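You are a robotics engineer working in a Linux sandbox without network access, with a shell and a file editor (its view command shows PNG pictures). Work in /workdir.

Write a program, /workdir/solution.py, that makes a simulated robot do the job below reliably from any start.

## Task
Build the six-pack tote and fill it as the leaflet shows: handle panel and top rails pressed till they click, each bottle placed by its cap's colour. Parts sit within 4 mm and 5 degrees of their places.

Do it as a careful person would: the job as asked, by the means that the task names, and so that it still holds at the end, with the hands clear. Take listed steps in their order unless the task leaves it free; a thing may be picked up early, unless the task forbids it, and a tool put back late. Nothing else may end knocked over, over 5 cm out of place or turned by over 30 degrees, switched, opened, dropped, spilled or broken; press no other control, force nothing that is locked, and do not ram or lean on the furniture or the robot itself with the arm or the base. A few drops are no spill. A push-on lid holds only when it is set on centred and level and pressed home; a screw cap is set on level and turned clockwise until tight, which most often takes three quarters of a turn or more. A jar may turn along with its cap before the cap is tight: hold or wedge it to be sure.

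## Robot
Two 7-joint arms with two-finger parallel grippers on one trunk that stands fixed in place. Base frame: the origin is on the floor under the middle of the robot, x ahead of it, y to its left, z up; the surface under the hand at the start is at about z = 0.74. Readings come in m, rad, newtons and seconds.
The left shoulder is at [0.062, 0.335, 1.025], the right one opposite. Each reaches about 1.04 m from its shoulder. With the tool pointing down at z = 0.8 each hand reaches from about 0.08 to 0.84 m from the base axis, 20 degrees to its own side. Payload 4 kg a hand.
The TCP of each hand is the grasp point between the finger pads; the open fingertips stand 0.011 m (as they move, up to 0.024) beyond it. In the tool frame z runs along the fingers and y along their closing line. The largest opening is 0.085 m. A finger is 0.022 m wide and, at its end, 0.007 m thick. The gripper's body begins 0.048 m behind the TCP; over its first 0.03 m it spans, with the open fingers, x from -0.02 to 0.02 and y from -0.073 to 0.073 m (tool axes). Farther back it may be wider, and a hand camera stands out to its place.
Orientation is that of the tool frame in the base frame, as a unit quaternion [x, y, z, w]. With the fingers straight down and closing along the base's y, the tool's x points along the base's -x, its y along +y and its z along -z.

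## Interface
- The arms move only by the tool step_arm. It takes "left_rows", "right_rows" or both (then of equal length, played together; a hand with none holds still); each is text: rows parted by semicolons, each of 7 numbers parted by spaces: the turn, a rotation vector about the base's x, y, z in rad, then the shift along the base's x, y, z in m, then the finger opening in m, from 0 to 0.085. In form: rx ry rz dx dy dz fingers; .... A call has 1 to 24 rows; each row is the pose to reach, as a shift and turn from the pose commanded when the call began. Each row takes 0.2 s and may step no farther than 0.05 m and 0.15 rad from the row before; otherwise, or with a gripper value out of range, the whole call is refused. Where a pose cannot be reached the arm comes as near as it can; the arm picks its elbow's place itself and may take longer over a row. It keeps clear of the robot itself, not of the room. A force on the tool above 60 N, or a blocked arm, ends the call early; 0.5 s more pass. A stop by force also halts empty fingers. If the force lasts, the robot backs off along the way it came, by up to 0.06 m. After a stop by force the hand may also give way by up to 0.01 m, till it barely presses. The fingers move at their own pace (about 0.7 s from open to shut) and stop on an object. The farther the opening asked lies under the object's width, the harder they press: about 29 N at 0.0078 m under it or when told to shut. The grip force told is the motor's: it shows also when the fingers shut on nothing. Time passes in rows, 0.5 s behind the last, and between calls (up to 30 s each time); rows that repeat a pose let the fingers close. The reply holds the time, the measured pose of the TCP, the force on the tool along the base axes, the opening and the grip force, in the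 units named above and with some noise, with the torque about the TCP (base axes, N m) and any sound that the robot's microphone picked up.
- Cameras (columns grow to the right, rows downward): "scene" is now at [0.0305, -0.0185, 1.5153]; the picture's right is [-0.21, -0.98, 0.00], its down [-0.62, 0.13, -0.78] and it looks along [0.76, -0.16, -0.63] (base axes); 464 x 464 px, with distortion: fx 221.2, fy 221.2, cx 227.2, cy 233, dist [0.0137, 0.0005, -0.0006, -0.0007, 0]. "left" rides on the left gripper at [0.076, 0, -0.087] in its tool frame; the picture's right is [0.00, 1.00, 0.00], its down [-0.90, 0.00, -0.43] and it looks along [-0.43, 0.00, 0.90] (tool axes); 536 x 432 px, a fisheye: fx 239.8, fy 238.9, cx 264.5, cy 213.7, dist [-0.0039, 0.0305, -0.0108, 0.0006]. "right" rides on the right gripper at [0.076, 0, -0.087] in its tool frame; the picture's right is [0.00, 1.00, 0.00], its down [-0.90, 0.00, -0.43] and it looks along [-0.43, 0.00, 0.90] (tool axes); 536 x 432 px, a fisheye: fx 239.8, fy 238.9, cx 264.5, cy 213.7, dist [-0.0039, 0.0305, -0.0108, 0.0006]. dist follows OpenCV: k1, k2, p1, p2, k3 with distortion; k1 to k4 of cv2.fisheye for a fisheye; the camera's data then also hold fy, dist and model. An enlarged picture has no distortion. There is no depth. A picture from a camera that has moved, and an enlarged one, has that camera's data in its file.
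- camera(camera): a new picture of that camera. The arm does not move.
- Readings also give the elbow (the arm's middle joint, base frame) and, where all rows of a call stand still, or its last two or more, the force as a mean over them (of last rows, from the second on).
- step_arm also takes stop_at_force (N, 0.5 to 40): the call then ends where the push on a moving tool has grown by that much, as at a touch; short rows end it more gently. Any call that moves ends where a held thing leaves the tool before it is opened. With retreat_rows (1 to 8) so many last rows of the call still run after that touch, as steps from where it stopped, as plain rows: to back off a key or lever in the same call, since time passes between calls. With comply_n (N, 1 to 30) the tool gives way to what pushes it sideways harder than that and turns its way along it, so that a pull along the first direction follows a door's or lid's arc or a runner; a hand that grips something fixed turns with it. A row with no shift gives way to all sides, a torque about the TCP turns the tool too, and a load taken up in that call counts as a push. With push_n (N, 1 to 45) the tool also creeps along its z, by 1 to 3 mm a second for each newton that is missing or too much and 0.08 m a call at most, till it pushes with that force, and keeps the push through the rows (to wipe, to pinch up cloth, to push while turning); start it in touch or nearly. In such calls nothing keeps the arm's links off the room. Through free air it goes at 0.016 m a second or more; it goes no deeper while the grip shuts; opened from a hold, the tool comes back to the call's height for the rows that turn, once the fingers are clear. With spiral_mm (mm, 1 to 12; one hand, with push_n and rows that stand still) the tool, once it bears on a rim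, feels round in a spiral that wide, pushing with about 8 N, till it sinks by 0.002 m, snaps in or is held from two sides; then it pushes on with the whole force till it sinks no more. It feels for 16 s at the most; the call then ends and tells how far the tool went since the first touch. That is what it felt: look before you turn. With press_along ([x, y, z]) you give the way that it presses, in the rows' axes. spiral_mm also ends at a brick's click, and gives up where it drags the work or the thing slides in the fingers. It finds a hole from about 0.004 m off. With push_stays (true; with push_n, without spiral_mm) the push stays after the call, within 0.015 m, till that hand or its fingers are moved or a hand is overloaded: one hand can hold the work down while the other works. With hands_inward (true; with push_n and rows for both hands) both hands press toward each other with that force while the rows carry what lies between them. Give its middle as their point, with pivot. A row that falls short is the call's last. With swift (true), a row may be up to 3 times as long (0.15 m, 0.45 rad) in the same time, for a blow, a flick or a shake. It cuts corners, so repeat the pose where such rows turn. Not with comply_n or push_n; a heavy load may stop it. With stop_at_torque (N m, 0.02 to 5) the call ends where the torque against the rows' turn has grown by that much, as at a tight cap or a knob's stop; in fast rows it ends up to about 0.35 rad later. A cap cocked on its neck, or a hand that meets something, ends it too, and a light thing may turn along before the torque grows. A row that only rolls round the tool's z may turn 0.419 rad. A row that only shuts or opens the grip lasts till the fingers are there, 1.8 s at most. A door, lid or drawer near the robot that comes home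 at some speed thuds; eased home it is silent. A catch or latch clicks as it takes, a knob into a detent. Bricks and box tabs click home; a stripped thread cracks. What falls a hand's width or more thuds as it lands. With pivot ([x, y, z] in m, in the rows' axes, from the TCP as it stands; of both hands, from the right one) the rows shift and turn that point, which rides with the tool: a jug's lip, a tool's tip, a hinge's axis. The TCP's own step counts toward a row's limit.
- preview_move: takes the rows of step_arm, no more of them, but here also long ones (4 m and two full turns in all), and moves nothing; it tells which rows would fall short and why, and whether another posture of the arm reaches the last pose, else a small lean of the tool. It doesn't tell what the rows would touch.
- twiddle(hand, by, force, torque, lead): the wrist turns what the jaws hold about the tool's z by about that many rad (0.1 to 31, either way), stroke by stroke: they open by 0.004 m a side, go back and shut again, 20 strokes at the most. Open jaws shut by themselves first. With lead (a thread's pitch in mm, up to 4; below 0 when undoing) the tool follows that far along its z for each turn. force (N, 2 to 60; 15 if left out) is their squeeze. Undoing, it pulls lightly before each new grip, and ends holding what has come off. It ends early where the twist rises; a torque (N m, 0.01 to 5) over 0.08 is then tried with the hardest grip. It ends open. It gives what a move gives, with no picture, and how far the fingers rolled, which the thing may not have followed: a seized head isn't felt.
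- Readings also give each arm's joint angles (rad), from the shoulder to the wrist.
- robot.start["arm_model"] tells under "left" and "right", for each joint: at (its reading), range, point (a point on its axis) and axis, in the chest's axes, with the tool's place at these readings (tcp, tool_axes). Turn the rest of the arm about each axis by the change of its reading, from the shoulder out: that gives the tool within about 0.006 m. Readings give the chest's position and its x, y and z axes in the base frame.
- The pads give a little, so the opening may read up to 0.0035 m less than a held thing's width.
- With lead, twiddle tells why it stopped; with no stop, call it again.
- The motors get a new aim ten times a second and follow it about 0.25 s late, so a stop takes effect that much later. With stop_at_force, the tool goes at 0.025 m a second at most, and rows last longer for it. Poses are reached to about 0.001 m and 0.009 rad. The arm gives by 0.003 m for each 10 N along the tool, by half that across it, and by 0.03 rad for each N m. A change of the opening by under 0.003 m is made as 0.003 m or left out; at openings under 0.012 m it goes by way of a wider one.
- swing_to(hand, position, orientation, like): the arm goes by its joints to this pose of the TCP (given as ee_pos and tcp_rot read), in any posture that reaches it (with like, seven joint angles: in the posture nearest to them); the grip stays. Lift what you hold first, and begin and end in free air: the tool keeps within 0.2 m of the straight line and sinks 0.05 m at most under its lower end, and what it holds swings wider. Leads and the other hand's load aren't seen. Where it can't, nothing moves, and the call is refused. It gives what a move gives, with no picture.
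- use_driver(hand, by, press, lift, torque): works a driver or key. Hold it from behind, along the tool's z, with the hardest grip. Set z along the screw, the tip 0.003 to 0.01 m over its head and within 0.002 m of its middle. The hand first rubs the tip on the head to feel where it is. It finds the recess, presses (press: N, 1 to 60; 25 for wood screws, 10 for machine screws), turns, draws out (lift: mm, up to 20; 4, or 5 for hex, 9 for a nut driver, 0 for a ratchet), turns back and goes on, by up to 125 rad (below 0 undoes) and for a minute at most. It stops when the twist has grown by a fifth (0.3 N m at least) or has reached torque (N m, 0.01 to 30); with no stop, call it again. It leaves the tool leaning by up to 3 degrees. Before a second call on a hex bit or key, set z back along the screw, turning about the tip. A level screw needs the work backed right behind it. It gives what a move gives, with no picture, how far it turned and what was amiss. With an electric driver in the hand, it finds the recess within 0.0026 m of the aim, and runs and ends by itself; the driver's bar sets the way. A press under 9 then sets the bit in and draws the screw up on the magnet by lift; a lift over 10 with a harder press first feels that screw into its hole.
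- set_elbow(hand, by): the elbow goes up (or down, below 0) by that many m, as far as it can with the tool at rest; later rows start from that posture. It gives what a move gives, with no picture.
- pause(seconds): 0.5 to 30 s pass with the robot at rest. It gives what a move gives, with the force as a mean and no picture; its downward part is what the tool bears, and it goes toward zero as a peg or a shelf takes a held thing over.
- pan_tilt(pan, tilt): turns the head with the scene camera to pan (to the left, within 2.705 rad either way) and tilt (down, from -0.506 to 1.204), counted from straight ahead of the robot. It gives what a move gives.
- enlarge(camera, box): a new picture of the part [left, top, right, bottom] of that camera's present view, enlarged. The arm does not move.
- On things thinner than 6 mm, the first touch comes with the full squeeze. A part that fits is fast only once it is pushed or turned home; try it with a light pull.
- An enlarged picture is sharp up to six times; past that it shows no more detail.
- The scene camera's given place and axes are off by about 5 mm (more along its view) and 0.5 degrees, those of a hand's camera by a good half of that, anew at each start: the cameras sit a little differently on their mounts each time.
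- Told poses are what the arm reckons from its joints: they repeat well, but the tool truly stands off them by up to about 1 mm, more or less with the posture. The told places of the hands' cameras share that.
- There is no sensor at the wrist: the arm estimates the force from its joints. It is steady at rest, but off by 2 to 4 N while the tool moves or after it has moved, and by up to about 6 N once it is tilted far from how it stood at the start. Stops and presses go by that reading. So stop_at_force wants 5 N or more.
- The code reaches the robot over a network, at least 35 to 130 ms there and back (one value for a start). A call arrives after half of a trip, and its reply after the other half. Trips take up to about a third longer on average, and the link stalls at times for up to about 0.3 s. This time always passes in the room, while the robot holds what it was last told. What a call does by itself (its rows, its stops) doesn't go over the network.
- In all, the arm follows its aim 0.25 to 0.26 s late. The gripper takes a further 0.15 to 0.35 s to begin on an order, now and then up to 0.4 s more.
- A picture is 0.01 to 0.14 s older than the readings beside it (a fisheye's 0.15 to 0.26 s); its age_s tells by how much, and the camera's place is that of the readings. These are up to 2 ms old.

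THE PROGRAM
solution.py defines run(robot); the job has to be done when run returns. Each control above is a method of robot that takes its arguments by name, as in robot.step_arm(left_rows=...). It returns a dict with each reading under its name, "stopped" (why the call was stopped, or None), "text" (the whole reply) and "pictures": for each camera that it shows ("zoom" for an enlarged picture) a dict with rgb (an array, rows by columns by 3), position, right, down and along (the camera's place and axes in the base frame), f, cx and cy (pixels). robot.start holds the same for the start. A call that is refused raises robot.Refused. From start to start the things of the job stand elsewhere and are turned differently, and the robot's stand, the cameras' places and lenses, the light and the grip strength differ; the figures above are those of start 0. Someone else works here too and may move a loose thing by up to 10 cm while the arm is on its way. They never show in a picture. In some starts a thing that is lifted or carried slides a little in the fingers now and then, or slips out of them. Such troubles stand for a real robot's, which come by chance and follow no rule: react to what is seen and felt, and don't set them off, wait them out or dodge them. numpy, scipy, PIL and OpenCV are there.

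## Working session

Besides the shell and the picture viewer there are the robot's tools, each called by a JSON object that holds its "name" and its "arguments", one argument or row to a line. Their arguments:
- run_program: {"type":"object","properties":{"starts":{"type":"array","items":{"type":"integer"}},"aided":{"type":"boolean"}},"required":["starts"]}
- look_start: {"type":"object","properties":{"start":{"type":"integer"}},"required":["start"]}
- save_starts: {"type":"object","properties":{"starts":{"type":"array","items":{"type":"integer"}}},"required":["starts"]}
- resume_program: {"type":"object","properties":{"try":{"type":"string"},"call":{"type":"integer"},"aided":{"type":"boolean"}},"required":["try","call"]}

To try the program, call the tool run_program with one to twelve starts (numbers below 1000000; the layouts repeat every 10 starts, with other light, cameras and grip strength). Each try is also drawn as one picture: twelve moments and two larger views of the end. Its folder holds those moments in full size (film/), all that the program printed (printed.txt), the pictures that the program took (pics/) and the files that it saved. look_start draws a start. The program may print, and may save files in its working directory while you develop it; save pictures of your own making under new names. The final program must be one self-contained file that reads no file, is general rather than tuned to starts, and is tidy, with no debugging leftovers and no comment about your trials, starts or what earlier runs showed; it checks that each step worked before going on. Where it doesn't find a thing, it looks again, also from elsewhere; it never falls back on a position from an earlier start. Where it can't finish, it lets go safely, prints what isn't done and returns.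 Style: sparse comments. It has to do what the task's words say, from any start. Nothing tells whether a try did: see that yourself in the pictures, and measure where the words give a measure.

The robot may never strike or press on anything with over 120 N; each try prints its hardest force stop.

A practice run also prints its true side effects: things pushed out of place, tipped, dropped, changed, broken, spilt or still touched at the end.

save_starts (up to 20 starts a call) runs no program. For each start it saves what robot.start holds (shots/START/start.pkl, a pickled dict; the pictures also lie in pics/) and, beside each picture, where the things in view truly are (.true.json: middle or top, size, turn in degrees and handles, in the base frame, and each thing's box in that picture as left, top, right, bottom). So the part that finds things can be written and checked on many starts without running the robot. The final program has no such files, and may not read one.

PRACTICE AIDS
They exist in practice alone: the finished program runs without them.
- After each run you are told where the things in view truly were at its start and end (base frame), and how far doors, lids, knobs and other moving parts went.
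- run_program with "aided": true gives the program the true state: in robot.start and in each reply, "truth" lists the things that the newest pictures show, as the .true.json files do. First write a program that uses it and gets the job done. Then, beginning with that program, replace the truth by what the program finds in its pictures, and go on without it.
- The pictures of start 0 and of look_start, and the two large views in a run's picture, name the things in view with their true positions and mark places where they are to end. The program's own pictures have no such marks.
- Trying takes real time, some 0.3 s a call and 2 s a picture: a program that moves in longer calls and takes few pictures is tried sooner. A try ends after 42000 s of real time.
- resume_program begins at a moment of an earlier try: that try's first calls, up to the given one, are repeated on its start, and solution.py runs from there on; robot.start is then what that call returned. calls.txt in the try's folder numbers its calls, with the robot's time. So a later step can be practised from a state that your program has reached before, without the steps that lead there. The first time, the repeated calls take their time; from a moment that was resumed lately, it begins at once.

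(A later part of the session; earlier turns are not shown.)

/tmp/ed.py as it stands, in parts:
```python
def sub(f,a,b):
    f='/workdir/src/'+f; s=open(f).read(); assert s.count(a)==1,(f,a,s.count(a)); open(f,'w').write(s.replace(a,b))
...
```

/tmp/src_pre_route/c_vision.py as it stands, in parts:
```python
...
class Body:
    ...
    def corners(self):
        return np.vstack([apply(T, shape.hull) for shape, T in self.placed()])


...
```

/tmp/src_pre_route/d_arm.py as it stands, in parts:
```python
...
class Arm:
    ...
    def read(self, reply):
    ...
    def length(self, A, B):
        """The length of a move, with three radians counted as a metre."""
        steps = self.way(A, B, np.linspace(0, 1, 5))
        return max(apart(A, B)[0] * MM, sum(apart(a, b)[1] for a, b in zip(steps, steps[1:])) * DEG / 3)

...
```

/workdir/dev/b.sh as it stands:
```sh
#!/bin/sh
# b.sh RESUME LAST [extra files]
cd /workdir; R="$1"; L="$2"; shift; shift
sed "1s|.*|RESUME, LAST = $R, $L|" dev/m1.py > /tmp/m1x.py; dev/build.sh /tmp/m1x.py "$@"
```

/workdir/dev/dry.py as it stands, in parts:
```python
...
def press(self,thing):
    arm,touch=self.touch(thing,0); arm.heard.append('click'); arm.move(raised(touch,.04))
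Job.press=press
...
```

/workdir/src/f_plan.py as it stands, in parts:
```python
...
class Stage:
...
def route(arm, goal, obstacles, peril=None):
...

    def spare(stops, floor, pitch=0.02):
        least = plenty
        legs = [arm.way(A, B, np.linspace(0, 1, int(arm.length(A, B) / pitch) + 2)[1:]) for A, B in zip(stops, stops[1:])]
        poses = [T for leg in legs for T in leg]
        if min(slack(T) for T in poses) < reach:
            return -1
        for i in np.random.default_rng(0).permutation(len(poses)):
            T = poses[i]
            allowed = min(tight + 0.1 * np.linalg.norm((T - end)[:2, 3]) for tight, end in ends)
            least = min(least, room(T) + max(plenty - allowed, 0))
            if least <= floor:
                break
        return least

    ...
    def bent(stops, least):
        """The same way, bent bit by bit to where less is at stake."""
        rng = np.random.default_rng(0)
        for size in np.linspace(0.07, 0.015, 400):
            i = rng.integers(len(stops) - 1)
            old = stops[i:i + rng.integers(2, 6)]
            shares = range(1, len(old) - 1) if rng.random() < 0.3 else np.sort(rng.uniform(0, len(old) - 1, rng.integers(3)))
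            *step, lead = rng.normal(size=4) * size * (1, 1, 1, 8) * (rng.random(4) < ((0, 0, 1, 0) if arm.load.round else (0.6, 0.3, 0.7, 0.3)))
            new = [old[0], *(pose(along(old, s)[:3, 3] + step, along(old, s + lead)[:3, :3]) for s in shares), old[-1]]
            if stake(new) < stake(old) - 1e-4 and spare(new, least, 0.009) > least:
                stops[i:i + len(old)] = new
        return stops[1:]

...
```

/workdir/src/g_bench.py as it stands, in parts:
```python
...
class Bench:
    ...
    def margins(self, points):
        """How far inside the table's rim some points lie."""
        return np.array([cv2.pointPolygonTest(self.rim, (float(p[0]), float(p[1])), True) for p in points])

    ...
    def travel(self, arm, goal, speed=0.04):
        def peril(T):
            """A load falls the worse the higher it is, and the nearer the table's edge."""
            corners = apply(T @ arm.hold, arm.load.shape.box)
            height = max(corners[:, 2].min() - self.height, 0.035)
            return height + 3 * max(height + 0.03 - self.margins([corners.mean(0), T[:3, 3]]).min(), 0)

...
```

```bash
cd /workdir; cat > /tmp/e5.py <<'EOF'
exec(open('/tmp/ed.py').read())
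sub('f_plan.py','def spare(stops, floor, pitch=0.02):','def spare(stops, floor, care=1):')
sub('f_plan.py','int(arm.length(A, B) / pitch) + 2)','int(care * arm.length(A, B) / 0.02) + 2)')
sub('f_plan.py','allowed = min(tight + 0.1 * np.linalg','allowed = min(tight + 0.1 * care * np.linalg')
sub('f_plan.py','spare(new, least, 0.009) > least','spare(new, least, 2.5) > least')
EOF
python3 /tmp/e5.py; sed -i 's/^    arm,touch=self.touch(thing,0)/    arm,touch=self.touch(thing,0)/' dev/dry.py
(RISK=1 python3 dev/dry.py 8 11 > /tmp/o1 2>&1 &); RISK=1 python3 dev/routes.py 2 | tail -22; python3 dev/dry.py 11 13; cat /tmp/o1
```

```text
top rail 2 2.4s room 14 ends [14, 17] len 0.35
end panel 6 5.3s room 7 ends [7, 20] len 1.13
end panel 4 4.9s room 13 ends [13, 20] len 0.62
divider 4 4.0s room 15 ends [18, 20] len 0.40
divider 3 3.4s room 17 ends [19, 20] len 0.32
handle panel 3 4.4s room 16 ends [18, 20] len 0.54
plain slat 3 2.8s room 9 ends [18, 9] len 0.62
plain slat 4 4.7s room 12 ends [18, 9] len 0.50
name slat 3 2.9s room 11 ends [18, 9] len 0.59
name slat 5 4.6s room 11 ends [18, 9] len 0.54
plain slat 3 3.4s room 11 ends [18, 9] len 0.50
plain slat 3 5.1s room 7 ends [7, 9] len 0.57
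top rail 3 1.8s room 4 ends [14, 4] len 0.16
top rail 5 3.9s room 4 ends [13, 4] len 0.50
red-capped bottle 2 4.1s room 14 ends [20, 13] len 0.51
yellow-capped bottle 4 7.7s room 9 ends [20, 11] len 1.17
blue-capped bottle 2 5.5s room 14 ends [20, 12] len 0.53
red-capped bottle 5 8.6s room 14 ends [20, 15] len 0.75
yellow-capped bottle 4 5.7s room 11 ends [20, 11] len 0.50
blue-capped bottle 5 6.8s room 12 ends [20, 11] len 0.81
tr:19/4/54 ep:59/10/58 ep:62/12/60 dd:40/14/61 dd:31/13/62 hp:58/12/62 ps:39/13/66 ps:50/14/51 ns:47/13/66 ns:58/14/50 ps:51/13/66 ps:61/16/52 tr:16/14/60 tr:42/16/63 rb:52/15/66 yb:83/31/58 bb:55/17/61 rb:75/26/57 yb:53/17/58 bb:82/28/55 risk 1.218
2 ok 19 176s maxcost 1.6 []
11 ok 19 169s maxcost 2.9 []
12 ok 19 163s maxcost 2.4 []
tr:83/12/49 ep:51/10/59 ep:58/12/61 dd:40/13/60 dd:32/13/59 hp:60/12/60 ps:64/13/63 ps:62/15/53 ns:59/13/66 ns:54/18/53 ps:51/13/66 ps:62/14/51 tr:40/15/61 tr:36/14/56 rb:62/15/65 yb:71/15/64 bb:48/17/62 rb:68/26/55 yb:58/17/54 bb:90/27/49 risk 1.294
8 ok 19 175s maxcost 1.5 []
tr:55/5/53 ep:59/10/62 ep:60/12/63 dd:42/12/63 dd:33/13/62 hp:59/13/62 ps:60/13/65 ps:62/14/55 ns:57/13/65 ns:61/14/55 ps:51/13/69 ps:56/19/55 tr:44/14/53 tr:39/17/62 rb:53/15/67 yb:80/28/66 bb:57/15/56 rb:63/16/58 yb:57/17/56 bb:88/28/58 risk 1.361
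9 ok 19 160s maxcost 1.9 []
tr:17/2/54 ep:50/10/62 ep:63/13/60 dd:42/14/61 dd:33/13/61 hp:59/15/61 ps:64/13/62 ps:62/17/51 ns:54/13/63 ns:56/17/52 ps:49/13/65 ps:61/20/52 tr:33/14/60 tr:40/14/54 rb:59/16/66 yb:65/16/67 bb:54/17/58 rb:78/29/56 yb:48/16/57 bb:73/28/53 risk 1.233
10 ok 19 163s maxcost 1.4 []
```

```bash
cd /workdir; cat > /tmp/e6.py <<'EOF'
exec(open('/tmp/ed.py').read())
sub('g_bench.py','return height + 3 * max(height + 0.03 - self.margins([corners.mean(0), T[:3, 3]]).min(), 0)',
 'return height * (1 + 12 * math.exp(-self.margins([corners.mean(0), T[:3, 3]]).min() / (0.02 + 0.3 * height)))')
EOF
python3 /tmp/e6.py; (RISK=1 python3 dev/dry.py 8 10 > /tmp/o1 2>&1 &); RISK=1 python3 dev/routes.py 2 | tail -2; RISK=1 python3 dev/dry.py 10 11; cat /tmp/o1
```

```text
tr:19/4/54 ep:59/10/58 ep:69/13/60 dd:41/14/61 dd:33/13/62 hp:58/13/62 ps:39/13/66 ps:68/15/55 ns:48/13/66 ns:59/15/55 ps:53/13/66 ps:67/17/55 tr:16/14/60 tr:50/16/63 rb:52/15/66 yb:81/27/59 bb:55/17/61 rb:75/26/57 yb:53/17/58 bb:82/28/55 risk 1.276
2 ok 19 183s maxcost 1.6 []
tr:17/2/54 ep:43/10/62 ep:69/13/60 dd:44/13/61 dd:34/13/61 hp:59/15/61 ps:58/14/62 ps:78/15/54 ns:52/13/65 ns:73/15/54 ps:47/13/67 ps:68/15/54 tr:33/14/60 tr:42/14/55 rb:59/16/66 yb:65/16/67 bb:55/17/58 rb:78/25/56 yb:51/17/57 bb:75/27/54 risk 1.236
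10 ok 19 168s maxcost 1.4 []
tr:93/16/51 ep:51/10/59 ep:63/13/61 dd:39/14/60 dd:33/14/59 hp:56/13/60 ps:58/14/63 ps:68/15/53 ns:55/13/66 ns:63/14/53 ps:49/13/67 ps:56/20/53 tr:40/14/61 tr:36/14/56 rb:62/15/65 yb:71/15/64 bb:48/17/62 rb:68/26/55 yb:58/17/54 bb:98/28/52 risk 1.316
8 ok 19 177s maxcost 1.5 []
tr:60/5/53 ep:60/10/62 ep:73/12/63 dd:48/12/63 dd:33/13/62 hp:63/13/62 ps:67/14/67 ps:60/14/55 ns:61/14/67 ns:63/14/55 ps:56/13/69 ps:68/16/55 tr:47/14/54 tr:39/17/62 rb:53/15/67 yb:80/28/66 bb:57/15/56 rb:63/16/58 yb:57/17/56 bb:88/28/58 risk 1.350
9 ok 19 167s maxcost 1.9 []
```

View /tmp/routes2.png

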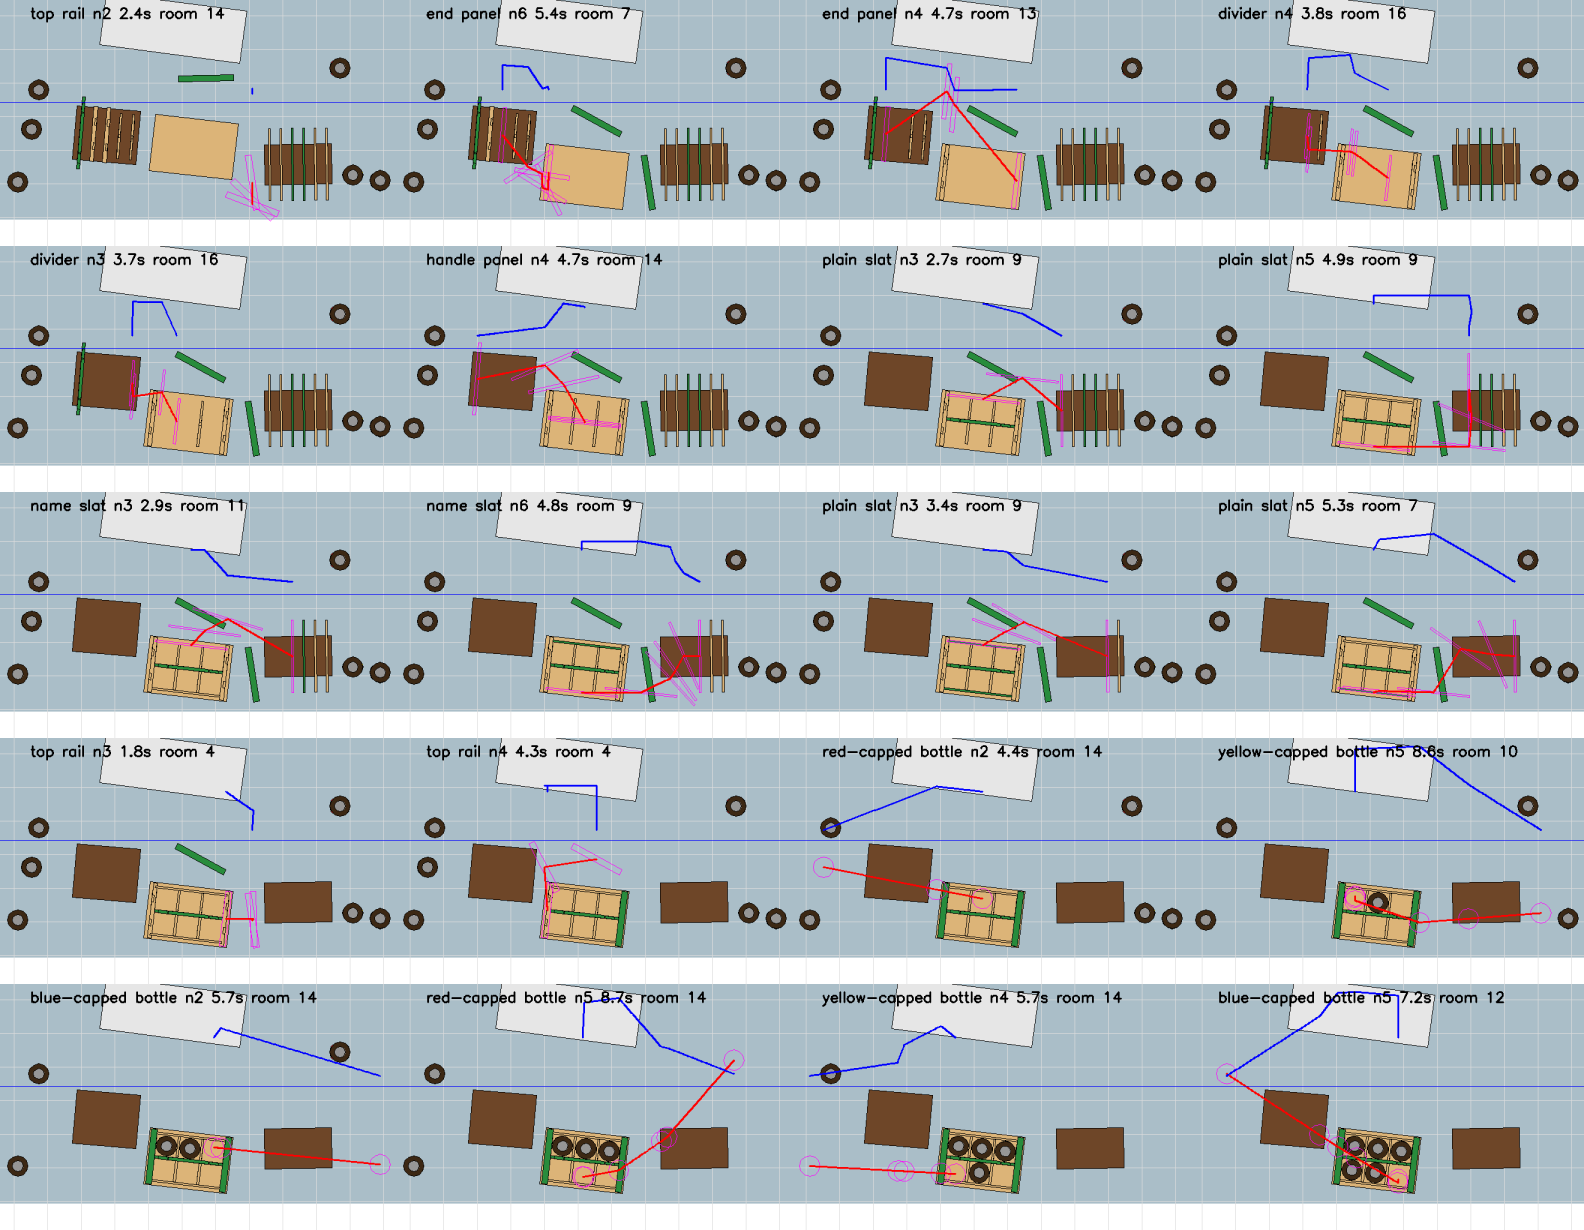

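```bash
cd /workdir; cp -r src src_v32; python3 dev/final.py /tmp/final_v32.py; dev/b.sh None 99
```

```text
2874 lines, longest 156
```

{"name": "run_program", "arguments": {
  "starts": [150,151,152,153,154,155,156,157,158,159]
}}

```text
start 150: the program ran to its end; ended at 1939 s after 1232 calls; force stops 0; side effects: none; picture: runs/046_start150/film.png
truly, at the start (base frame, m): tote floor middle [0.705, -0.185, 0.748], turned -93.0 degrees; end panel middle [0.626, 0.095, 0.806], turned -79.0 degrees; cross divider middle [0.641, 0.02, 0.787], turned 11.0 degrees; end panel middle [0.618, 0.132, 0.806], turned -79.0 degrees; cross divider middle [0.633, 0.057, 0.787], turned 11.0 degrees; plain slat middle [0.75, -0.377, 0.762], turned 5.0 degrees; plain slat middle [0.753, -0.411, 0.762], turned 5.0 degrees; name slat middle [0.756, -0.445, 0.762], turned 5.0 degrees; name slat middle [0.759, -0.479, 0.762], turned 5.0 degrees; plain slat middle [0.762, -0.513, 0.762], turned 5.0 degrees; plain slat middle [0.765, -0.547, 0.762], turned 5.0 degrees; yellow-capped bottle middle [0.605, 0.323, 0.853], turned -170.0 degrees; red-capped bottle middle [0.695, 0.334, 0.853], turned -82.0 degrees; blue-capped bottle middle [0.883, 0.147, 0.853], turned 87.0 degrees; yellow-capped bottle middle [0.715, -0.686, 0.853], turned -84.0 degrees; red-capped bottle middle [0.828, -0.679, 0.853], turned 117.0 degrees
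truly, at the end (base frame, m): tote floor middle [0.602, -0.174, 0.748], turned -93.0 degrees; end panel middle [0.607, -0.065, 0.804], turned 87.0 degrees; cross divider middle [0.6, -0.208, 0.785], turned -3.0 degrees; end panel middle [0.597, -0.282, 0.804], turned -93.0 degrees; cross divider middle [0.603, -0.138, 0.785], turned -3.0 degrees; plain slat middle [0.531, -0.17, 0.772], turned 87.0 degrees; name slat middle [0.531, -0.17, 0.804], turned 87.0 degrees; plain slat middle [0.531, -0.17, 0.835], turned 87.0 degrees; plain slat middle [0.673, -0.176, 0.835], turned 87.0 degrees; yellow-capped bottle middle [0.569, -0.101, 0.869], turned 173.0 degrees; red-capped bottle middle [0.566, -0.171, 0.869], turned -115.0 degrees; blue-capped bottle middle [0.563, -0.241, 0.869], turned 69.0 degrees; yellow-capped bottle middle [0.641, -0.105, 0.869], turned 3.0 degrees; red-capped bottle middle [0.638, -0.175, 0.869], turned 144.0 degrees; blue-capped bottle middle [0.636, -0.244, 0.869], turned -62.0 degrees; handle panel middle [0.602, -0.174, 0.853], turned -93.0 degrees

start 151: the program ran to its end; ended at 2122 s after 1276 calls; force stops 0; side effects: none; picture: runs/046_start151/film.png
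truly, at the start (base frame, m): tote floor middle [0.719, -0.164, 0.748], turned -85.0 degrees; end panel middle [0.69, 0.112, 0.806], turned -78.0 degrees; cross divider middle [0.705, 0.038, 0.787], turned 12.0 degrees; end panel middle [0.682, 0.149, 0.806], turned -78.0 degrees; cross divider middle [0.697, 0.075, 0.787], turned 12.0 degrees; plain slat middle [0.622, -0.354, 0.762], turned 20.0 degrees; plain slat middle [0.634, -0.386, 0.762], turned 20.0 degrees; name slat middle [0.646, -0.418, 0.762], turned 20.0 degrees; name slat middle [0.657, -0.45, 0.762], turned 20.0 degrees; plain slat middle [0.669, -0.482, 0.762], turned 20.0 degrees; plain slat middle [0.681, -0.514, 0.762], turned 20.0 degrees; yellow-capped bottle middle [0.569, 0.32, 0.853], turned -101.0 degrees; red-capped bottle middle [0.689, 0.312, 0.853], turned -66.0 degrees; blue-capped bottle middle [0.895, 0.358, 0.853], turned 170.0 degrees; yellow-capped bottle middle [0.664, -0.604, 0.853], turned 84.0 degrees; red-capped bottle middle [0.862, -0.667, 0.853], turned 110.0 degrees
truly, at the end (base frame, m): tote floor middle [0.622, -0.148, 0.748], turned -85.0 degrees; end panel middle [0.613, -0.041, 0.804], turned 95.0 degrees; cross divider middle [0.625, -0.183, 0.785], turned 5.0 degrees; end panel middle [0.631, -0.256, 0.804], turned -85.0 degrees; cross divider middle [0.619, -0.114, 0.785], turned 5.0 degrees; plain slat middle [0.551, -0.154, 0.772], turned 95.0 degrees; name slat middle [0.551, -0.154, 0.804], turned 95.0 degrees; plain slat middle [0.693, -0.142, 0.835], turned 95.0 degrees; plain slat middle [0.551, -0.155, 0.835], turned 95.0 degrees; yellow-capped bottle middle [0.58, -0.083, 0.869], turned -80.0 degrees; red-capped bottle middle [0.658, -0.145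, 0.869], turned -31.0 degrees; blue-capped bottle middle [0.592, -0.219, 0.869], turned -158.0 degrees; yellow-capped bottle middle [0.653, -0.077, 0.869], turned -178.0 degrees; red-capped bottle middle [0.587, -0.152, 0.869], turned 115.0 degrees; blue-capped bottle middle [0.664, -0.216, 0.869], turned 117.0 degrees; handle panel middle [0.622, -0.148, 0.853], turned -85.0 degrees

start 152: the program ran to its end; ended at 1722 s after 717 calls; force stops 0; side effects: none; picture: runs/046_start152/film.png
truly, at the start (base frame, m): tote floor middle [0.709, -0.131, 0.748], turned -96.0 degrees; end panel middle [0.661, 0.135, 0.806], turned -91.0 degrees; cross divider middle [0.659, 0.059, 0.787], turned -1.0 degrees; end panel middle [0.662, 0.173, 0.806], turned -91.0 degrees; cross divider middle [0.66, 0.097, 0.787], turned -1.0 degrees; plain slat middle [0.664, -0.353, 0.762], turned 27.0 degrees; plain slat middle [0.679, -0.384, 0.762], turned 27.0 degrees; name slat middle [0.694, -0.414, 0.762], turned 27.0 degrees; name slat middle [0.71, -0.444, 0.762], turned 27.0 degrees; plain slat middle [0.725, -0.475, 0.762], turned 27.0 degrees; plain slat middle [0.74, -0.505, 0.762], turned 27.0 degrees; yellow-capped bottle middle [0.6, 0.298, 0.853], turned -28.0 degrees; red-capped bottle middle [0.761, 0.382, 0.853], turned -63.0 degrees; blue-capped bottle middle [0.921, 0.286, 0.853], turned -67.0 degrees; yellow-capped bottle middle [0.74, -0.607, 0.853], turned 91.0 degrees; red-capped bottle middle [0.942, -0.589, 0.853], turned 135.0 degrees
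truly, at the end (base frame, m): tote floor middle [0.63, -0.121, 0.748], turned -96.0 degrees; end panel middle [0.64, -0.013, 0.804], turned 85.0 degrees; cross divider middle [0.634, -0.086, 0.785], turned -5.0 degrees; end panel middle [0.62, -0.228, 0.804], turned -96.0 degrees; cross divider middle [0.627, -0.156, 0.785], turned -5.0 degrees; plain slat middle [0.679, -0.384, 0.762], turned 27.0 degrees; name slat middle [0.694, -0.415, 0.762], turned 27.0 degrees; name slat middle [0.71, -0.445, 0.762], turned 27.0 degrees; plain slat middle [0.725, -0.475, 0.762], turned 27.0 degrees; plain slat middle [0.74, -0.506, 0.762], turned 27.0 degrees; yellow-capped bottle middle [0.6, 0.298, 0.853], turned -28.0 degrees; red-capped bottle middle [0.761, 0.382, 0.853], turned -63.0 degrees; blue-capped bottle middle [0.921, 0.286, 0.853], turned -67.0 degrees; yellow-capped bottle middle [0.74, -0.607, 0.853], turned 91.0 degrees; red-capped bottle middle [0.942, -0.589, 0.853], turned 135.0 degrees; blue-capped bottle middle [0.575, -0.604, 0.853], turned -54.0 degrees
RuntimeError('gave up: the plain slat is not to be seen')

start 153: the program ran to its end; ended at 1879 s after 1087 calls; force stops 0; side effects: none; picture: runs/046_start153/film.png
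truly, at the start (base frame, m): tote floor middle [0.72, -0.15, 0.748], turned -90.0 degrees; end panel middle [0.656, 0.132, 0.806], turned -102.0 degrees; cross divider middle [0.641, 0.058, 0.787], turned -12.0 degrees; end panel middle [0.664, 0.17, 0.806], turned -102.0 degrees; cross divider middle [0.648, 0.095, 0.787], turned -12.0 degrees; plain slat middle [0.736, -0.332, 0.762], turned 17.0 degrees; plain slat middle [0.747, -0.365, 0.762], turned 17.0 degrees; name slat middle [0.757, -0.397, 0.762], turned 17.0 degrees; name slat middle [0.767, -0.429, 0.762], turned 17.0 degrees; plain slat middle [0.777, -0.462, 0.762], turned 17.0 degrees; plain slat middle [0.787, -0.494, 0.762], turned 17.0 degrees; yellow-capped bottle middle [0.615, 0.392, 0.853], turned -91.0 degrees; red-capped bottle middle [0.695, 0.297, 0.853], turned -102.0 degrees; blue-capped bottle middle [0.864, 0.395, 0.853], turned 6.0 degrees; yellow-capped bottle middle [0.663, -0.592, 0.853], turned 15.0 degrees; red-capped bottle middle [0.862, -0.641, 0.853], turned -166.0 degrees
truly, at the end (base frame, m): tote floor middle [0.62, -0.146, 0.748], turned -90.0 degrees; end panel middle [0.619, -0.038, 0.804], turned 90.0 degrees; cross divider middle [0.619, -0.111, 0.785], turned 0.0 degrees; end panel middle [0.62, -0.255, 0.804], turned -90.0 degrees; cross divider middle [0.62, -0.182, 0.785], turned 0.0 degrees; plain slat middle [0.548, -0.147, 0.772], turned 90.0 degrees; name slat middle [0.548, -0.146, 0.804], turned 90.0 degrees; plain slat middle [0.69, -0.146, 0.835], turned 90.0 degrees; plain slat middle [0.548, -0.147, 0.835], turned 90.0 degrees; yellow-capped bottle middle [0.583, -0.077, 0.869], turned -165.0 degrees; red-capped bottle middle [0.657, -0.146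, 0.869], turned -73.0 degrees; blue-capped bottle middle [0.583, -0.216, 0.869], turned -25.0 degrees; yellow-capped bottle middle [0.656, -0.077, 0.869], turned 105.0 degrees; red-capped bottle middle [0.584, -0.147, 0.869], turned -121.0 degrees; blue-capped bottle middle [0.656, -0.217, 0.869], turned -114.0 degrees; handle panel middle [0.62, -0.146, 0.853], turned -90.0 degrees

start 154: the program ran to its end; ended at 1840 s after 1177 calls; force stops 0; side effects: none; picture: runs/046_start154/film.png
truly, at the start (base frame, m): tote floor middle [0.74, -0.194, 0.748], turned -94.0 degrees; end panel middle [0.619, 0.063, 0.806], turned -92.0 degrees; cross divider middle [0.617, -0.013, 0.787], turned -2.0 degrees; end panel middle [0.62, 0.101, 0.806], turned -92.0 degrees; cross divider middle [0.618, 0.025, 0.787], turned -2.0 degrees; plain slat middle [0.692, -0.356, 0.762], turned 2.0 degrees; plain slat middle [0.693, -0.39, 0.762], turned 2.0 degrees; name slat middle [0.694, -0.424, 0.762], turned 2.0 degrees; name slat middle [0.695, -0.458, 0.762], turned 2.0 degrees; plain slat middle [0.696, -0.492, 0.762], turned 2.0 degrees; plain slat middle [0.697, -0.526, 0.762], turned 2.0 degrees; yellow-capped bottle middle [0.595, 0.276, 0.853], turned -117.0 degrees; red-capped bottle middle [0.689, 0.307, 0.853], turned -100.0 degrees; blue-capped bottle middle [0.804, 0.237, 0.853], turned 63.0 degrees; yellow-capped bottle middle [0.621, -0.591, 0.853], turned -89.0 degrees; red-capped bottle middle [0.904, -0.666, 0.853], turned 40.0 degrees
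truly, at the end (base frame, m): tote floor middle [0.612, -0.178, 0.748], turned -94.0 degrees; end panel middle [0.62, -0.07, 0.804], turned 86.0 degrees; cross divider middle [0.614, -0.143, 0.785], turned -4.0 degrees; end panel middle [0.604, -0.286, 0.804], turned -94.0 degrees; cross divider middle [0.609, -0.213, 0.785], turned -4.0 degrees; plain slat middle [0.54, -0.173, 0.835], turned 86.0 degrees; name slat middle [0.541, -0.173, 0.804], turned 86.0 degrees; plain slat middle [0.541, -0.173, 0.772], turned 86.0 degrees; plain slat middle [0.683, -0.184, 0.835], turned 86.0 degrees; yellow-capped bottle middle [0.58, -0.106, 0.869], turned -166.0 degrees; red-capped bottle middle [0.648, -0.181, 0.869], turned -74.0 degrees; blue-capped bottle middle [0.572, -0.245, 0.869], turned 43.0 degrees; yellow-capped bottle middle [0.654, -0.111, 0.869], turned 12.0 degrees; red-capped bottle middle [0.575, -0.176, 0.869], turned 66.0 degrees; blue-capped bottle middle [0.643, -0.25, 0.869], turned 36.0 degrees; handle panel middle [0.612, -0.178, 0.853], turned -94.0 degrees

start 155: the program ran to its end; ended at 1830 s after 1118 calls; force stops 0; side effects: none; picture: runs/046_start155/film.png
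truly, at the start (base frame, m): tote floor middle [0.712, -0.169, 0.748], turned -91.0 degrees; end panel middle [0.714, 0.12, 0.806], turned -87.0 degrees; cross divider middle [0.718, 0.045, 0.787], turned 3.0 degrees; end panel middle [0.711, 0.158, 0.806], turned -87.0 degrees; cross divider middle [0.716, 0.083, 0.787], turned 3.0 degrees; plain slat middle [0.668, -0.367, 0.762], turned 16.0 degrees; plain slat middle [0.677, -0.399, 0.762], turned 16.0 degrees; name slat middle [0.686, -0.432, 0.762], turned 16.0 degrees; name slat middle [0.695, -0.465, 0.762], turned 16.0 degrees; plain slat middle [0.704, -0.498, 0.762], turned 16.0 degrees; plain slat middle [0.714, -0.53, 0.762], turned 16.0 degrees; yellow-capped bottle middle [0.568, 0.308, 0.853], turned 148.0 degrees; red-capped bottle middle [0.752, 0.312, 0.853], turned 154.0 degrees; blue-capped bottle middle [0.902, 0.304, 0.853], turned -15.0 degrees; yellow-capped bottle middle [0.707, -0.638, 0.853], turned -70.0 degrees; red-capped bottle middle [0.89, -0.6, 0.853], turned -133.0 degrees
truly, at the end (base frame, m): tote floor middle [0.606, -0.159, 0.748], turned -91.0 degrees; end panel middle [0.608, -0.051, 0.804], turned 89.0 degrees; cross divider middle [0.607, -0.124, 0.785], turned 0.0 degrees; end panel middle [0.605, -0.267, 0.804], turned -91.0 degrees; cross divider middle [0.606, -0.194, 0.785], turned -1.0 degrees; plain slat middle [0.535, -0.159, 0.772], turned 89.0 degrees; name slat middle [0.535, -0.158, 0.804], turned 89.0 degrees; plain slat middle [0.677, -0.16, 0.835], turned 89.0 degrees; plain slat middle [0.535, -0.158, 0.835], turned 89.0 degrees; yellow-capped bottle middle [0.573, -0.089, 0.869], turned 102.0 degrees; red-capped bottle middle [0.642, -0.159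, 0.869], turned -177.0 degrees; blue-capped bottle middle [0.57, -0.227, 0.869], turned 14.0 degrees; yellow-capped bottle middle [0.644, -0.089, 0.869], turned 19.0 degrees; red-capped bottle middle [0.57, -0.159, 0.869], turned -135.0 degrees; blue-capped bottle middle [0.641, -0.229, 0.869], turned -33.0 degrees; handle panel middle [0.606, -0.159, 0.853], turned -91.0 degrees

start 156: the program ran to its end; ended at 1864 s after 1160 calls; force stops 0; side effects: none; picture: runs/046_start156/film.png
truly, at the start (base frame, m): tote floor middle [0.733, -0.151, 0.748], turned -90.0 degrees; end panel middle [0.72, 0.088, 0.806], turned -93.0 degrees; cross divider middle [0.716, 0.012, 0.787], turned -3.0 degrees; end panel middle [0.722, 0.126, 0.806], turned -93.0 degrees; cross divider middle [0.718, 0.05, 0.787], turned -3.0 degrees; plain slat middle [0.723, -0.31, 0.762], turned 1.0 degrees; plain slat middle [0.723, -0.344, 0.762], turned 1.0 degrees; name slat middle [0.724, -0.378, 0.762], turned 1.0 degrees; name slat middle [0.724, -0.412, 0.762], turned 1.0 degrees; plain slat middle [0.724, -0.446, 0.762], turned 1.0 degrees; plain slat middle [0.725, -0.48, 0.762], turned 1.0 degrees; yellow-capped bottle middle [0.602, 0.361, 0.853], turned -152.0 degrees; red-capped bottle middle [0.713, 0.268, 0.853], turned 153.0 degrees; blue-capped bottle middle [0.949, 0.232, 0.853], turned -177.0 degrees; yellow-capped bottle middle [0.685, -0.607, 0.853], turned -58.0 degrees; red-capped bottle middle [0.89, -0.555, 0.853], turned 22.0 degrees
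truly, at the end (base frame, m): tote floor middle [0.608, -0.149, 0.748], turned -90.0 degrees; end panel middle [0.608, -0.041, 0.804], turned 90.0 degrees; cross divider middle [0.608, -0.115, 0.785], turned 0.0 degrees; end panel middle [0.607, -0.258, 0.804], turned -90.0 degrees; cross divider middle [0.607, -0.185, 0.785], turned 0.0 degrees; plain slat middle [0.537, -0.15, 0.772], turned 90.0 degrees; name slat middle [0.679, -0.15, 0.804], turned 90.0 degrees; name slat middle [0.537, -0.149, 0.804], turned 90.0 degrees; plain slat middle [0.679, -0.15, 0.835], turned 90.0 degrees; plain slat middle [0.537, -0.149, 0.835], turned 90.0 degrees; yellow-capped bottle middle [0.573, -0.079, 0.869], turned -137.0 degrees; red-capped bottle middle [0.644, -0.15, 0.869], turned -177.0 degrees; blue-capped bottle middle [0.571, -0.218, 0.869], turned -177.0 degrees; yellow-capped bottle middle [0.645, -0.081, 0.869], turned 32.0 degrees; red-capped bottle middle [0.572, -0.151, 0.869], turned 22.0 degrees; blue-capped bottle middle [0.644, -0.219, 0.869], turned -134.0 degrees

start 157: the program ran to its end; ended at 1981 s after 1162 calls; force stops 0; side effects: none; picture: runs/046_start157/film.png
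truly, at the start (base frame, m): tote floor middle [0.747, -0.148, 0.748], turned -95.0 degrees; end panel middle [0.674, 0.111, 0.806], turned -75.0 degrees; cross divider middle [0.693, 0.037, 0.787], turned 15.0 degrees; end panel middle [0.664, 0.148, 0.806], turned -75.0 degrees; cross divider middle [0.683, 0.074, 0.787], turned 15.0 degrees; plain slat middle [0.794, -0.349, 0.762], turned -21.0 degrees; plain slat middle [0.782, -0.381, 0.762], turned -21.0 degrees; name slat middle [0.77, -0.413, 0.762], turned -21.0 degrees; name slat middle [0.758, -0.445, 0.762], turned -21.0 degrees; plain slat middle [0.746, -0.477, 0.762], turned -21.0 degrees; plain slat middle [0.733, -0.508, 0.762], turned -21.0 degrees; yellow-capped bottle middle [0.614, 0.316, 0.853], turned 98.0 degrees; red-capped bottle middle [0.7, 0.289, 0.853], turned -102.0 degrees; blue-capped bottle middle [0.909, 0.249, 0.853], turned -120.0 degrees; yellow-capped bottle middle [0.708, -0.612, 0.853], turned -80.0 degrees; red-capped bottle middle [0.938, -0.55, 0.853], turned -44.0 degrees
truly, at the end (base frame, m): tote floor middle [0.612, -0.155, 0.748], turned -95.0 degrees; end panel middle [0.622, -0.047, 0.804], turned 85.0 degrees; cross divider middle [0.609, -0.189, 0.785], turned -5.0 degrees; end panel middle [0.602, -0.262, 0.804], turned -95.0 degrees; cross divider middle [0.616, -0.12, 0.785], turned -5.0 degrees; plain slat middle [0.541, -0.148, 0.835], turned 85.0 degrees; plain slat middle [0.683, -0.161, 0.835], turned 85.0 degrees; name slat middle [0.541, -0.147, 0.804], turned 85.0 degrees; name slat middle [0.683, -0.161, 0.804], turned 85.0 degrees; plain slat middle [0.541, -0.147, 0.772], turned 85.0 degrees; yellow-capped bottle middle [0.583, -0.08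, 0.869], turned 93.0 degrees; red-capped bottle middle [0.649, -0.158, 0.869], turned -77.0 degrees; blue-capped bottle middle [0.571, -0.22, 0.869], turned -81.0 degrees; yellow-capped bottle middle [0.655, -0.089, 0.869], turned 5.0 degrees; red-capped bottle middle [0.577, -0.152, 0.869], turned -34.0 degrees; blue-capped bottle middle [0.642, -0.227, 0.869], turned -70.0 degrees

start 158: the program ran to its end; ended at 1784 s after 1086 calls; force stops 0; side effects: none; picture: runs/046_start158/film.png
truly, at the start (base frame, m): tote floor middle [0.732, -0.17, 0.748], turned -89.0 degrees; end panel middle [0.675, 0.102, 0.806], turned -102.0 degrees; cross divider middle [0.659, 0.028, 0.787], turned -12.0 degrees; end panel middle [0.683, 0.14, 0.806], turned -102.0 degrees; cross divider middle [0.667, 0.065, 0.787], turned -12.0 degrees; plain slat middle [0.655, -0.351, 0.762], turned -5.0 degrees; plain slat middle [0.652, -0.385, 0.762], turned -5.0 degrees; name slat middle [0.649, -0.419, 0.762], turned -5.0 degrees; name slat middle [0.646, -0.453, 0.762], turned -5.0 degrees; plain slat middle [0.643, -0.487, 0.762], turned -5.0 degrees; plain slat middle [0.64, -0.521, 0.762], turned -5.0 degrees; yellow-capped bottle middle [0.568, 0.401, 0.853], turned -113.0 degrees; red-capped bottle middle [0.629, 0.301, 0.853], turned -9.0 degrees; blue-capped bottle middle [0.844, 0.285, 0.853], turned 76.0 degrees; yellow-capped bottle middle [0.707, -0.618, 0.853], turned -85.0 degrees; red-capped bottle middle [0.851, -0.599, 0.853], turned -65.0 degrees
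truly, at the end (base frame, m): tote floor middle [0.607, -0.165, 0.748], turned -89.0 degrees; end panel middle [0.605, -0.057, 0.804], turned 91.0 degrees; cross divider middle [0.607, -0.2, 0.785], turned 1.0 degrees; end panel middle [0.608, -0.273, 0.804], turned -89.0 degrees; cross divider middle [0.606, -0.13, 0.785], turned 1.0 degrees; plain slat middle [0.535, -0.166, 0.772], turned 91.0 degrees; name slat middle [0.535, -0.166, 0.804], turned 91.0 degrees; plain slat middle [0.677, -0.164, 0.835], turned 91.0 degrees; plain slat middle [0.535, -0.166, 0.835], turned 91.0 degrees; yellow-capped bottle middle [0.569, -0.096, 0.869], turned -97.0 degrees; red-capped bottle middle [0.569, -0.166, 0.869], turned 21.0 degrees; blue-capped bottle middle [0.571, -0.235, 0.869], turned 106.0 degrees; yellow-capped bottle middle [0.643, -0.095, 0.869], turned 6.0 degrees; red-capped bottle middle [0.643, -0.164, 0.869], turned -50.0 degrees; blue-capped bottle middle [0.643, -0.236, 0.869], turned 104.0 degrees; handle panel middle [0.607, -0.165, 0.853], turned -89.0 degrees

start 159: the program ran to its end; ended at 1907 s after 1127 calls; force stops 0; side effects: none; picture: runs/046_start159/film.png
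truly, at the start (base frame, m): tote floor middle [0.696, -0.142, 0.748], turned 89.0 degrees; end panel middle [0.675, 0.141, 0.806], turned -93.0 degrees; cross divider middle [0.671, 0.065, 0.787], turned -3.0 degrees; end panel middle [0.677, 0.179, 0.806], turned -93.0 degrees; cross divider middle [0.673, 0.103, 0.787], turned -3.0 degrees; plain slat middle [0.676, -0.329, 0.762], turned 4.0 degrees; plain slat middle [0.679, -0.362, 0.762], turned 4.0 degrees; name slat middle [0.681, -0.396, 0.762], turned 4.0 degrees; name slat middle [0.684, -0.43, 0.762], turned 4.0 degrees; plain slat middle [0.686, -0.464, 0.762], turned 4.0 degrees; plain slat middle [0.689, -0.498, 0.762], turned 4.0 degrees; yellow-capped bottle middle [0.591, 0.328, 0.853], turned -100.0 degrees; red-capped bottle middle [0.717, 0.331, 0.853], turned -103.0 degrees; blue-capped bottle middle [0.909, 0.335, 0.853], turned -165.0 degrees; yellow-capped bottle middle [0.697, -0.641, 0.853], turned 49.0 degrees; red-capped bottle middle [0.9, -0.706, 0.853], turned 59.0 degrees
truly, at the end (base frame, m): tote floor middle [0.626, -0.14, 0.748], turned 90.0 degrees; end panel middle [0.626, -0.032, 0.804], turned 90.0 degrees; cross divider middle [0.626, -0.175, 0.785], turned 0.0 degrees; end panel middle [0.626, -0.248, 0.804], turned -90.0 degrees; cross divider middle [0.626, -0.105, 0.785], turned 0.0 degrees; plain slat middle [0.555, -0.14, 0.772], turned 90.0 degrees; name slat middle [0.697, -0.14, 0.804], turned 90.0 degrees; name slat middle [0.555, -0.139, 0.804], turned 90.0 degrees; plain slat middle [0.696, -0.139, 0.835], turned 90.0 degrees; plain slat middle [0.554, -0.139, 0.835], turned 90.0 degrees; yellow-capped bottle middle [0.59, -0.071, 0.869], turned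 -100.0 degrees; red-capped bottle middle [0.661, -0.14, 0.869], turned -73.0 degrees; blue-capped bottle middle [0.59, -0.209, 0.869], turned -136.0 degrees; yellow-capped bottle middle [0.663, -0.071, 0.869], turned 139.0 degrees; red-capped bottle middle [0.589, -0.14, 0.869], turned 89.0 degrees; blue-capped bottle middle [0.661, -0.21, 0.869], turned -156.0 degrees
```

```bash
cd /workdir; for s in 150 151 152 153 154 155 156 157 158 159; do echo "== $s"; grep -E "AGAIN|DROP|MOVED|TROUBLE|DONE|ADOPT|REGRIP" runs/046_start$s/notes.txt | cut -c1-170 | head -14; done
```

```text
== 150
  64  113 AGAIN the top rail was not where it had been
 225  345 AGAIN the end panel does not go in
 717 1100 AGAIN the right arm has flipped over
 727 1123 AGAIN the right arm has flipped over
1231 1937 DONE
== 151
  62   94 MOVED leaflet False 0.67 [842.0 -132.0 740.0|0.00 0.00 0.00] [956.9 -74.1 740.8|0.06 -0.09 -10.02]
  66   94 MOVED leaflet False 0.66 [956.9 -74.1 740.8|0.06 -0.09 -10.02] [962.6 -75.9 742.1|0.17 -0.17 -9.17]
 163  270 AGAIN the left arm did not arrive: None
 165  276 AGAIN the left arm did not arrive: None
1196 1966 DROP blue-capped bottle [841.2 261.7 814.9|-0.27 -0.07 -4.42] 0.00
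1196 1966 AGAIN the blue-capped bottle has slipped in the fingers
1275 2121 DONE
== 152
 462  808 AGAIN the plain slat does not sit in its place
 508  959 AGAIN the plain slat is not to be seen
 551 1112 AGAIN the plain slat is not to be seen
 594 1267 AGAIN the plain slat is not to be seen
 634 1419 AGAIN the plain slat is not to be seen
 676 1570 AGAIN the plain slat is not to be seen
 717 1722 AGAIN the plain slat is not to be seen
== 153
 668 1146 AGAIN the top rail was not where it had been
1086 1877 DONE
== 154
  56   90 MOVED leaflet False 0.63 [872.0 -168.0 740.0|0.00 0.00 0.00] [1015.7 -60.6 741.1|0.01 -0.06 1.16]
1176 1838 DONE
== 155
1117 1829 DONE
== 156
  53   86 MOVED leaflet False 0.65 [866.0 -174.0 740.0|0.00 0.00 0.00] [989.3 -36.5 740.2|-0.01 -0.01 -1.26]
1159 1862 DONE
== 157
  57   93 MOVED leaflet False 0.66 [860.0 -156.0 740.0|0.00 0.00 0.00] [1025.1 -166.2 740.2|0.05 -0.05 1.47]
1161 1979 DONE
== 158
1085 1782 DONE
== 159
1126 1906 DONE
```

View /workdir/runs/046_start152/film.png

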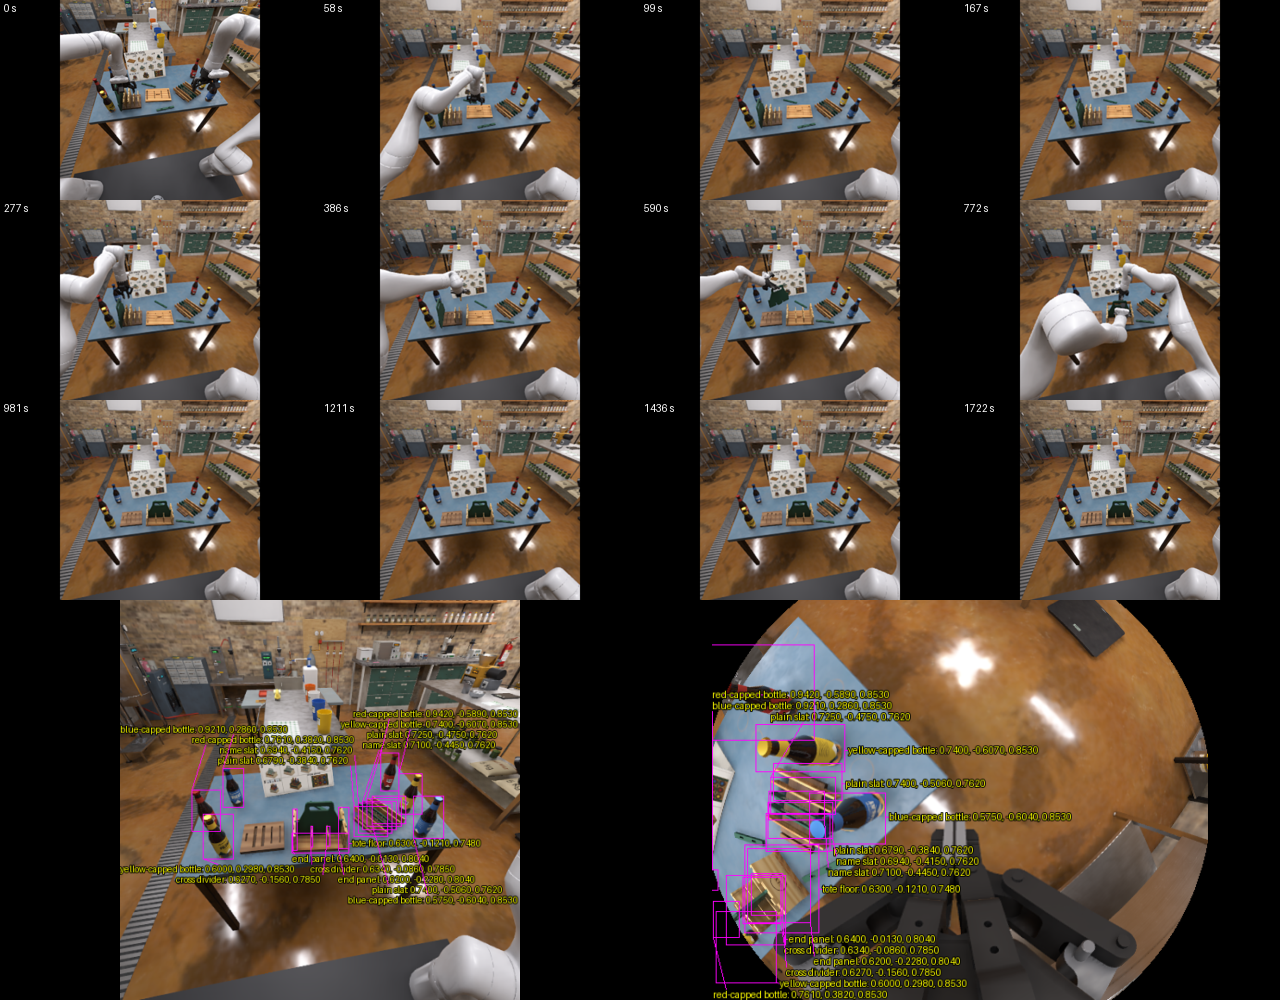

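```bash
cd /workdir; awk '$1>=425 && $1<=552' runs/046_start152/notes.txt | cut -c1-200 | head -70; ls runs/046_start152 | head -30
```

```text
 427  754 sight 0.92 1062 0.84 169 [-0.3   0.4  -0.12 -0.02  0.    0.05] [-0.39  0.49 -0.62  0.11 -0.88 -0.13]
 427  754 room 0.07 0.21
 434  764 sight 0.93 1260 0.88 174 [ 0.01 -0.12 -0.04 -0.02 -0.   -0.04] [-0.22  0.04 -0.26 -0.01 -0.06  0.09]
 438  777 thread [-0.99  1.06 -2.98  0.34 -0.51 -0.  ]
 441  777 sight 0.91 1001 0.79 134 [-0.51  0.06  0.08  0.03 -0.01  0.08] [ 0.75  0.09 -0.54  0.07  0.62  0.23]
 442  780 STOP in row 9 (right hand): the force on the tool changed by as much as 
 442  780 down [-0.07  1.57 68.08  0.89  0.16  0.32] [ 2.1  1.2 -1.9]
 445  780 sight 0.92 991 0.85 125 [-0.45 -0.04  0.08 -0.01  0.01 -0.1 ] [-0.41  0.01  0.49  0.05  0.72 -0.04]
 445  780 seat 3.16 70.22
 450  784 sight 0.92 1014 0.31 161 [-0.25 -0.06 -0.01 -0.03  0.   -0.04] [-0.07 -0.2  -0.98 -1.75 -0.14  0.26]
 450  784 marks [ -7.  -9. -17. -18. -19.] 0
 450  784 marks [ -8.  -9. -10. -14. -14.] 1
 450  784 match plain slat 0.40 151 [704.8 -121.5 838.6|-0.11 -0.31 -95.85]
 450  784 sight 0.92 1015 0.27 143 [-0.29  0.13  0.01 -0.02  0.   -0.02] [-0.26  0.75 -1.19 -0.17 -0.11  0.18]
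 462  808 sight 0.90 1092 0.16 194 [-0.94 -0.26  0.01  0.    0.02 -0.04] [-0.16  0.79  0.02 -0.39  0.17 -0.14]
 462  808 marks [ -9. -10. -21. -23. -35.] 1
 462  808 marks [ -5.  -8. -11. -11. -16.] 0
 462  808 match plain slat 0.42 170 [711.4 -123.1 846.1|-3.20 -5.99 -93.09]
 462  808 sight 0.90 1093 0.17 194 [-0.91 -0.32  0.01  0.    0.01 -0.03] [-0.14  0.83  0.02 -0.32  0.2  -0.15]
 462  808 CHECK plain slat False [-1.12  1.92 68.55  0.93  0.82  0.46]
 462  808 STATE e1
 462  808 AGAIN the plain slat does not sit in its place
 463  816 STATE l2
 481  854 marks [  4. -18. -23. -29. -31.] 0
 481  854 match plain slat 1.00 8 [699.9 -127.9 770.7|0.50 -0.57 -95.09]
 491  897 TEXT right hand out of reach, approached as far as the arm can: row 7 (row 7: joint 4 at its end (1 is at the shoulder); short by 0.027 m and 0.035 rad)
 495  904 marks [  4. -18. -23. -29. -31.] 0
 495  904 match plain slat 1.00 8 [699.9 -127.9 770.7|0.50 -0.57 -95.09]
 508  959 marks [  5.   5.   4.   0. -18.] 12
 508  959 match plain slat 0.89 12 [726.0 -135.2 752.8|37.65 0.08 -92.28]
 508  959 STATE e3
 508  959 AGAIN the plain slat is not to be seen
 508  959 STATE l4
 525 1010 marks [  2. -14. -20. -22. -28.] 0
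 525 1010 match plain slat 1.00 4 [701.2 -128.0 771.7|0.10 0.22 -95.70]
 535 1050 TEXT right hand out of reach, approached as far as the arm can: row 7 (row 7: joint 4 at its end (1 is at the shoulder); short by 0.027 m and 0.035 rad)
 539 1058 marks [  2. -14. -20. -22. -28.] 0
 539 1058 match plain slat 1.00 4 [701.2 -128.0 771.7|0.10 0.22 -95.70]
 551 1112 marks [ 2. -0. -0. -3. -6.] 0
 551 1112 match plain slat 1.00 4 [701.2 -128.0 771.7|0.10 0.22 -95.70]
 551 1112 STATE e5
 551 1112 AGAIN the plain slat is not to be seen
 551 1112 STATE l6
calls.txt
film
film.png
log.pkl
notes.txt
pics
printed.txt
solution.py
state_0.pkl
state_1.pkl
state_2.pkl
state_3.pkl
state_4.pkl
state_5.pkl
state_e1.pkl
state_e11.pkl
state_e13.pkl
state_e3.pkl
state_e5.pkl
state_e7.pkl
state_e9.pkl
state_l10.pkl
state_l12.pkl
state_l2.pkl
state_l4.pkl
state_l6.pkl
state_l8.pkl
```

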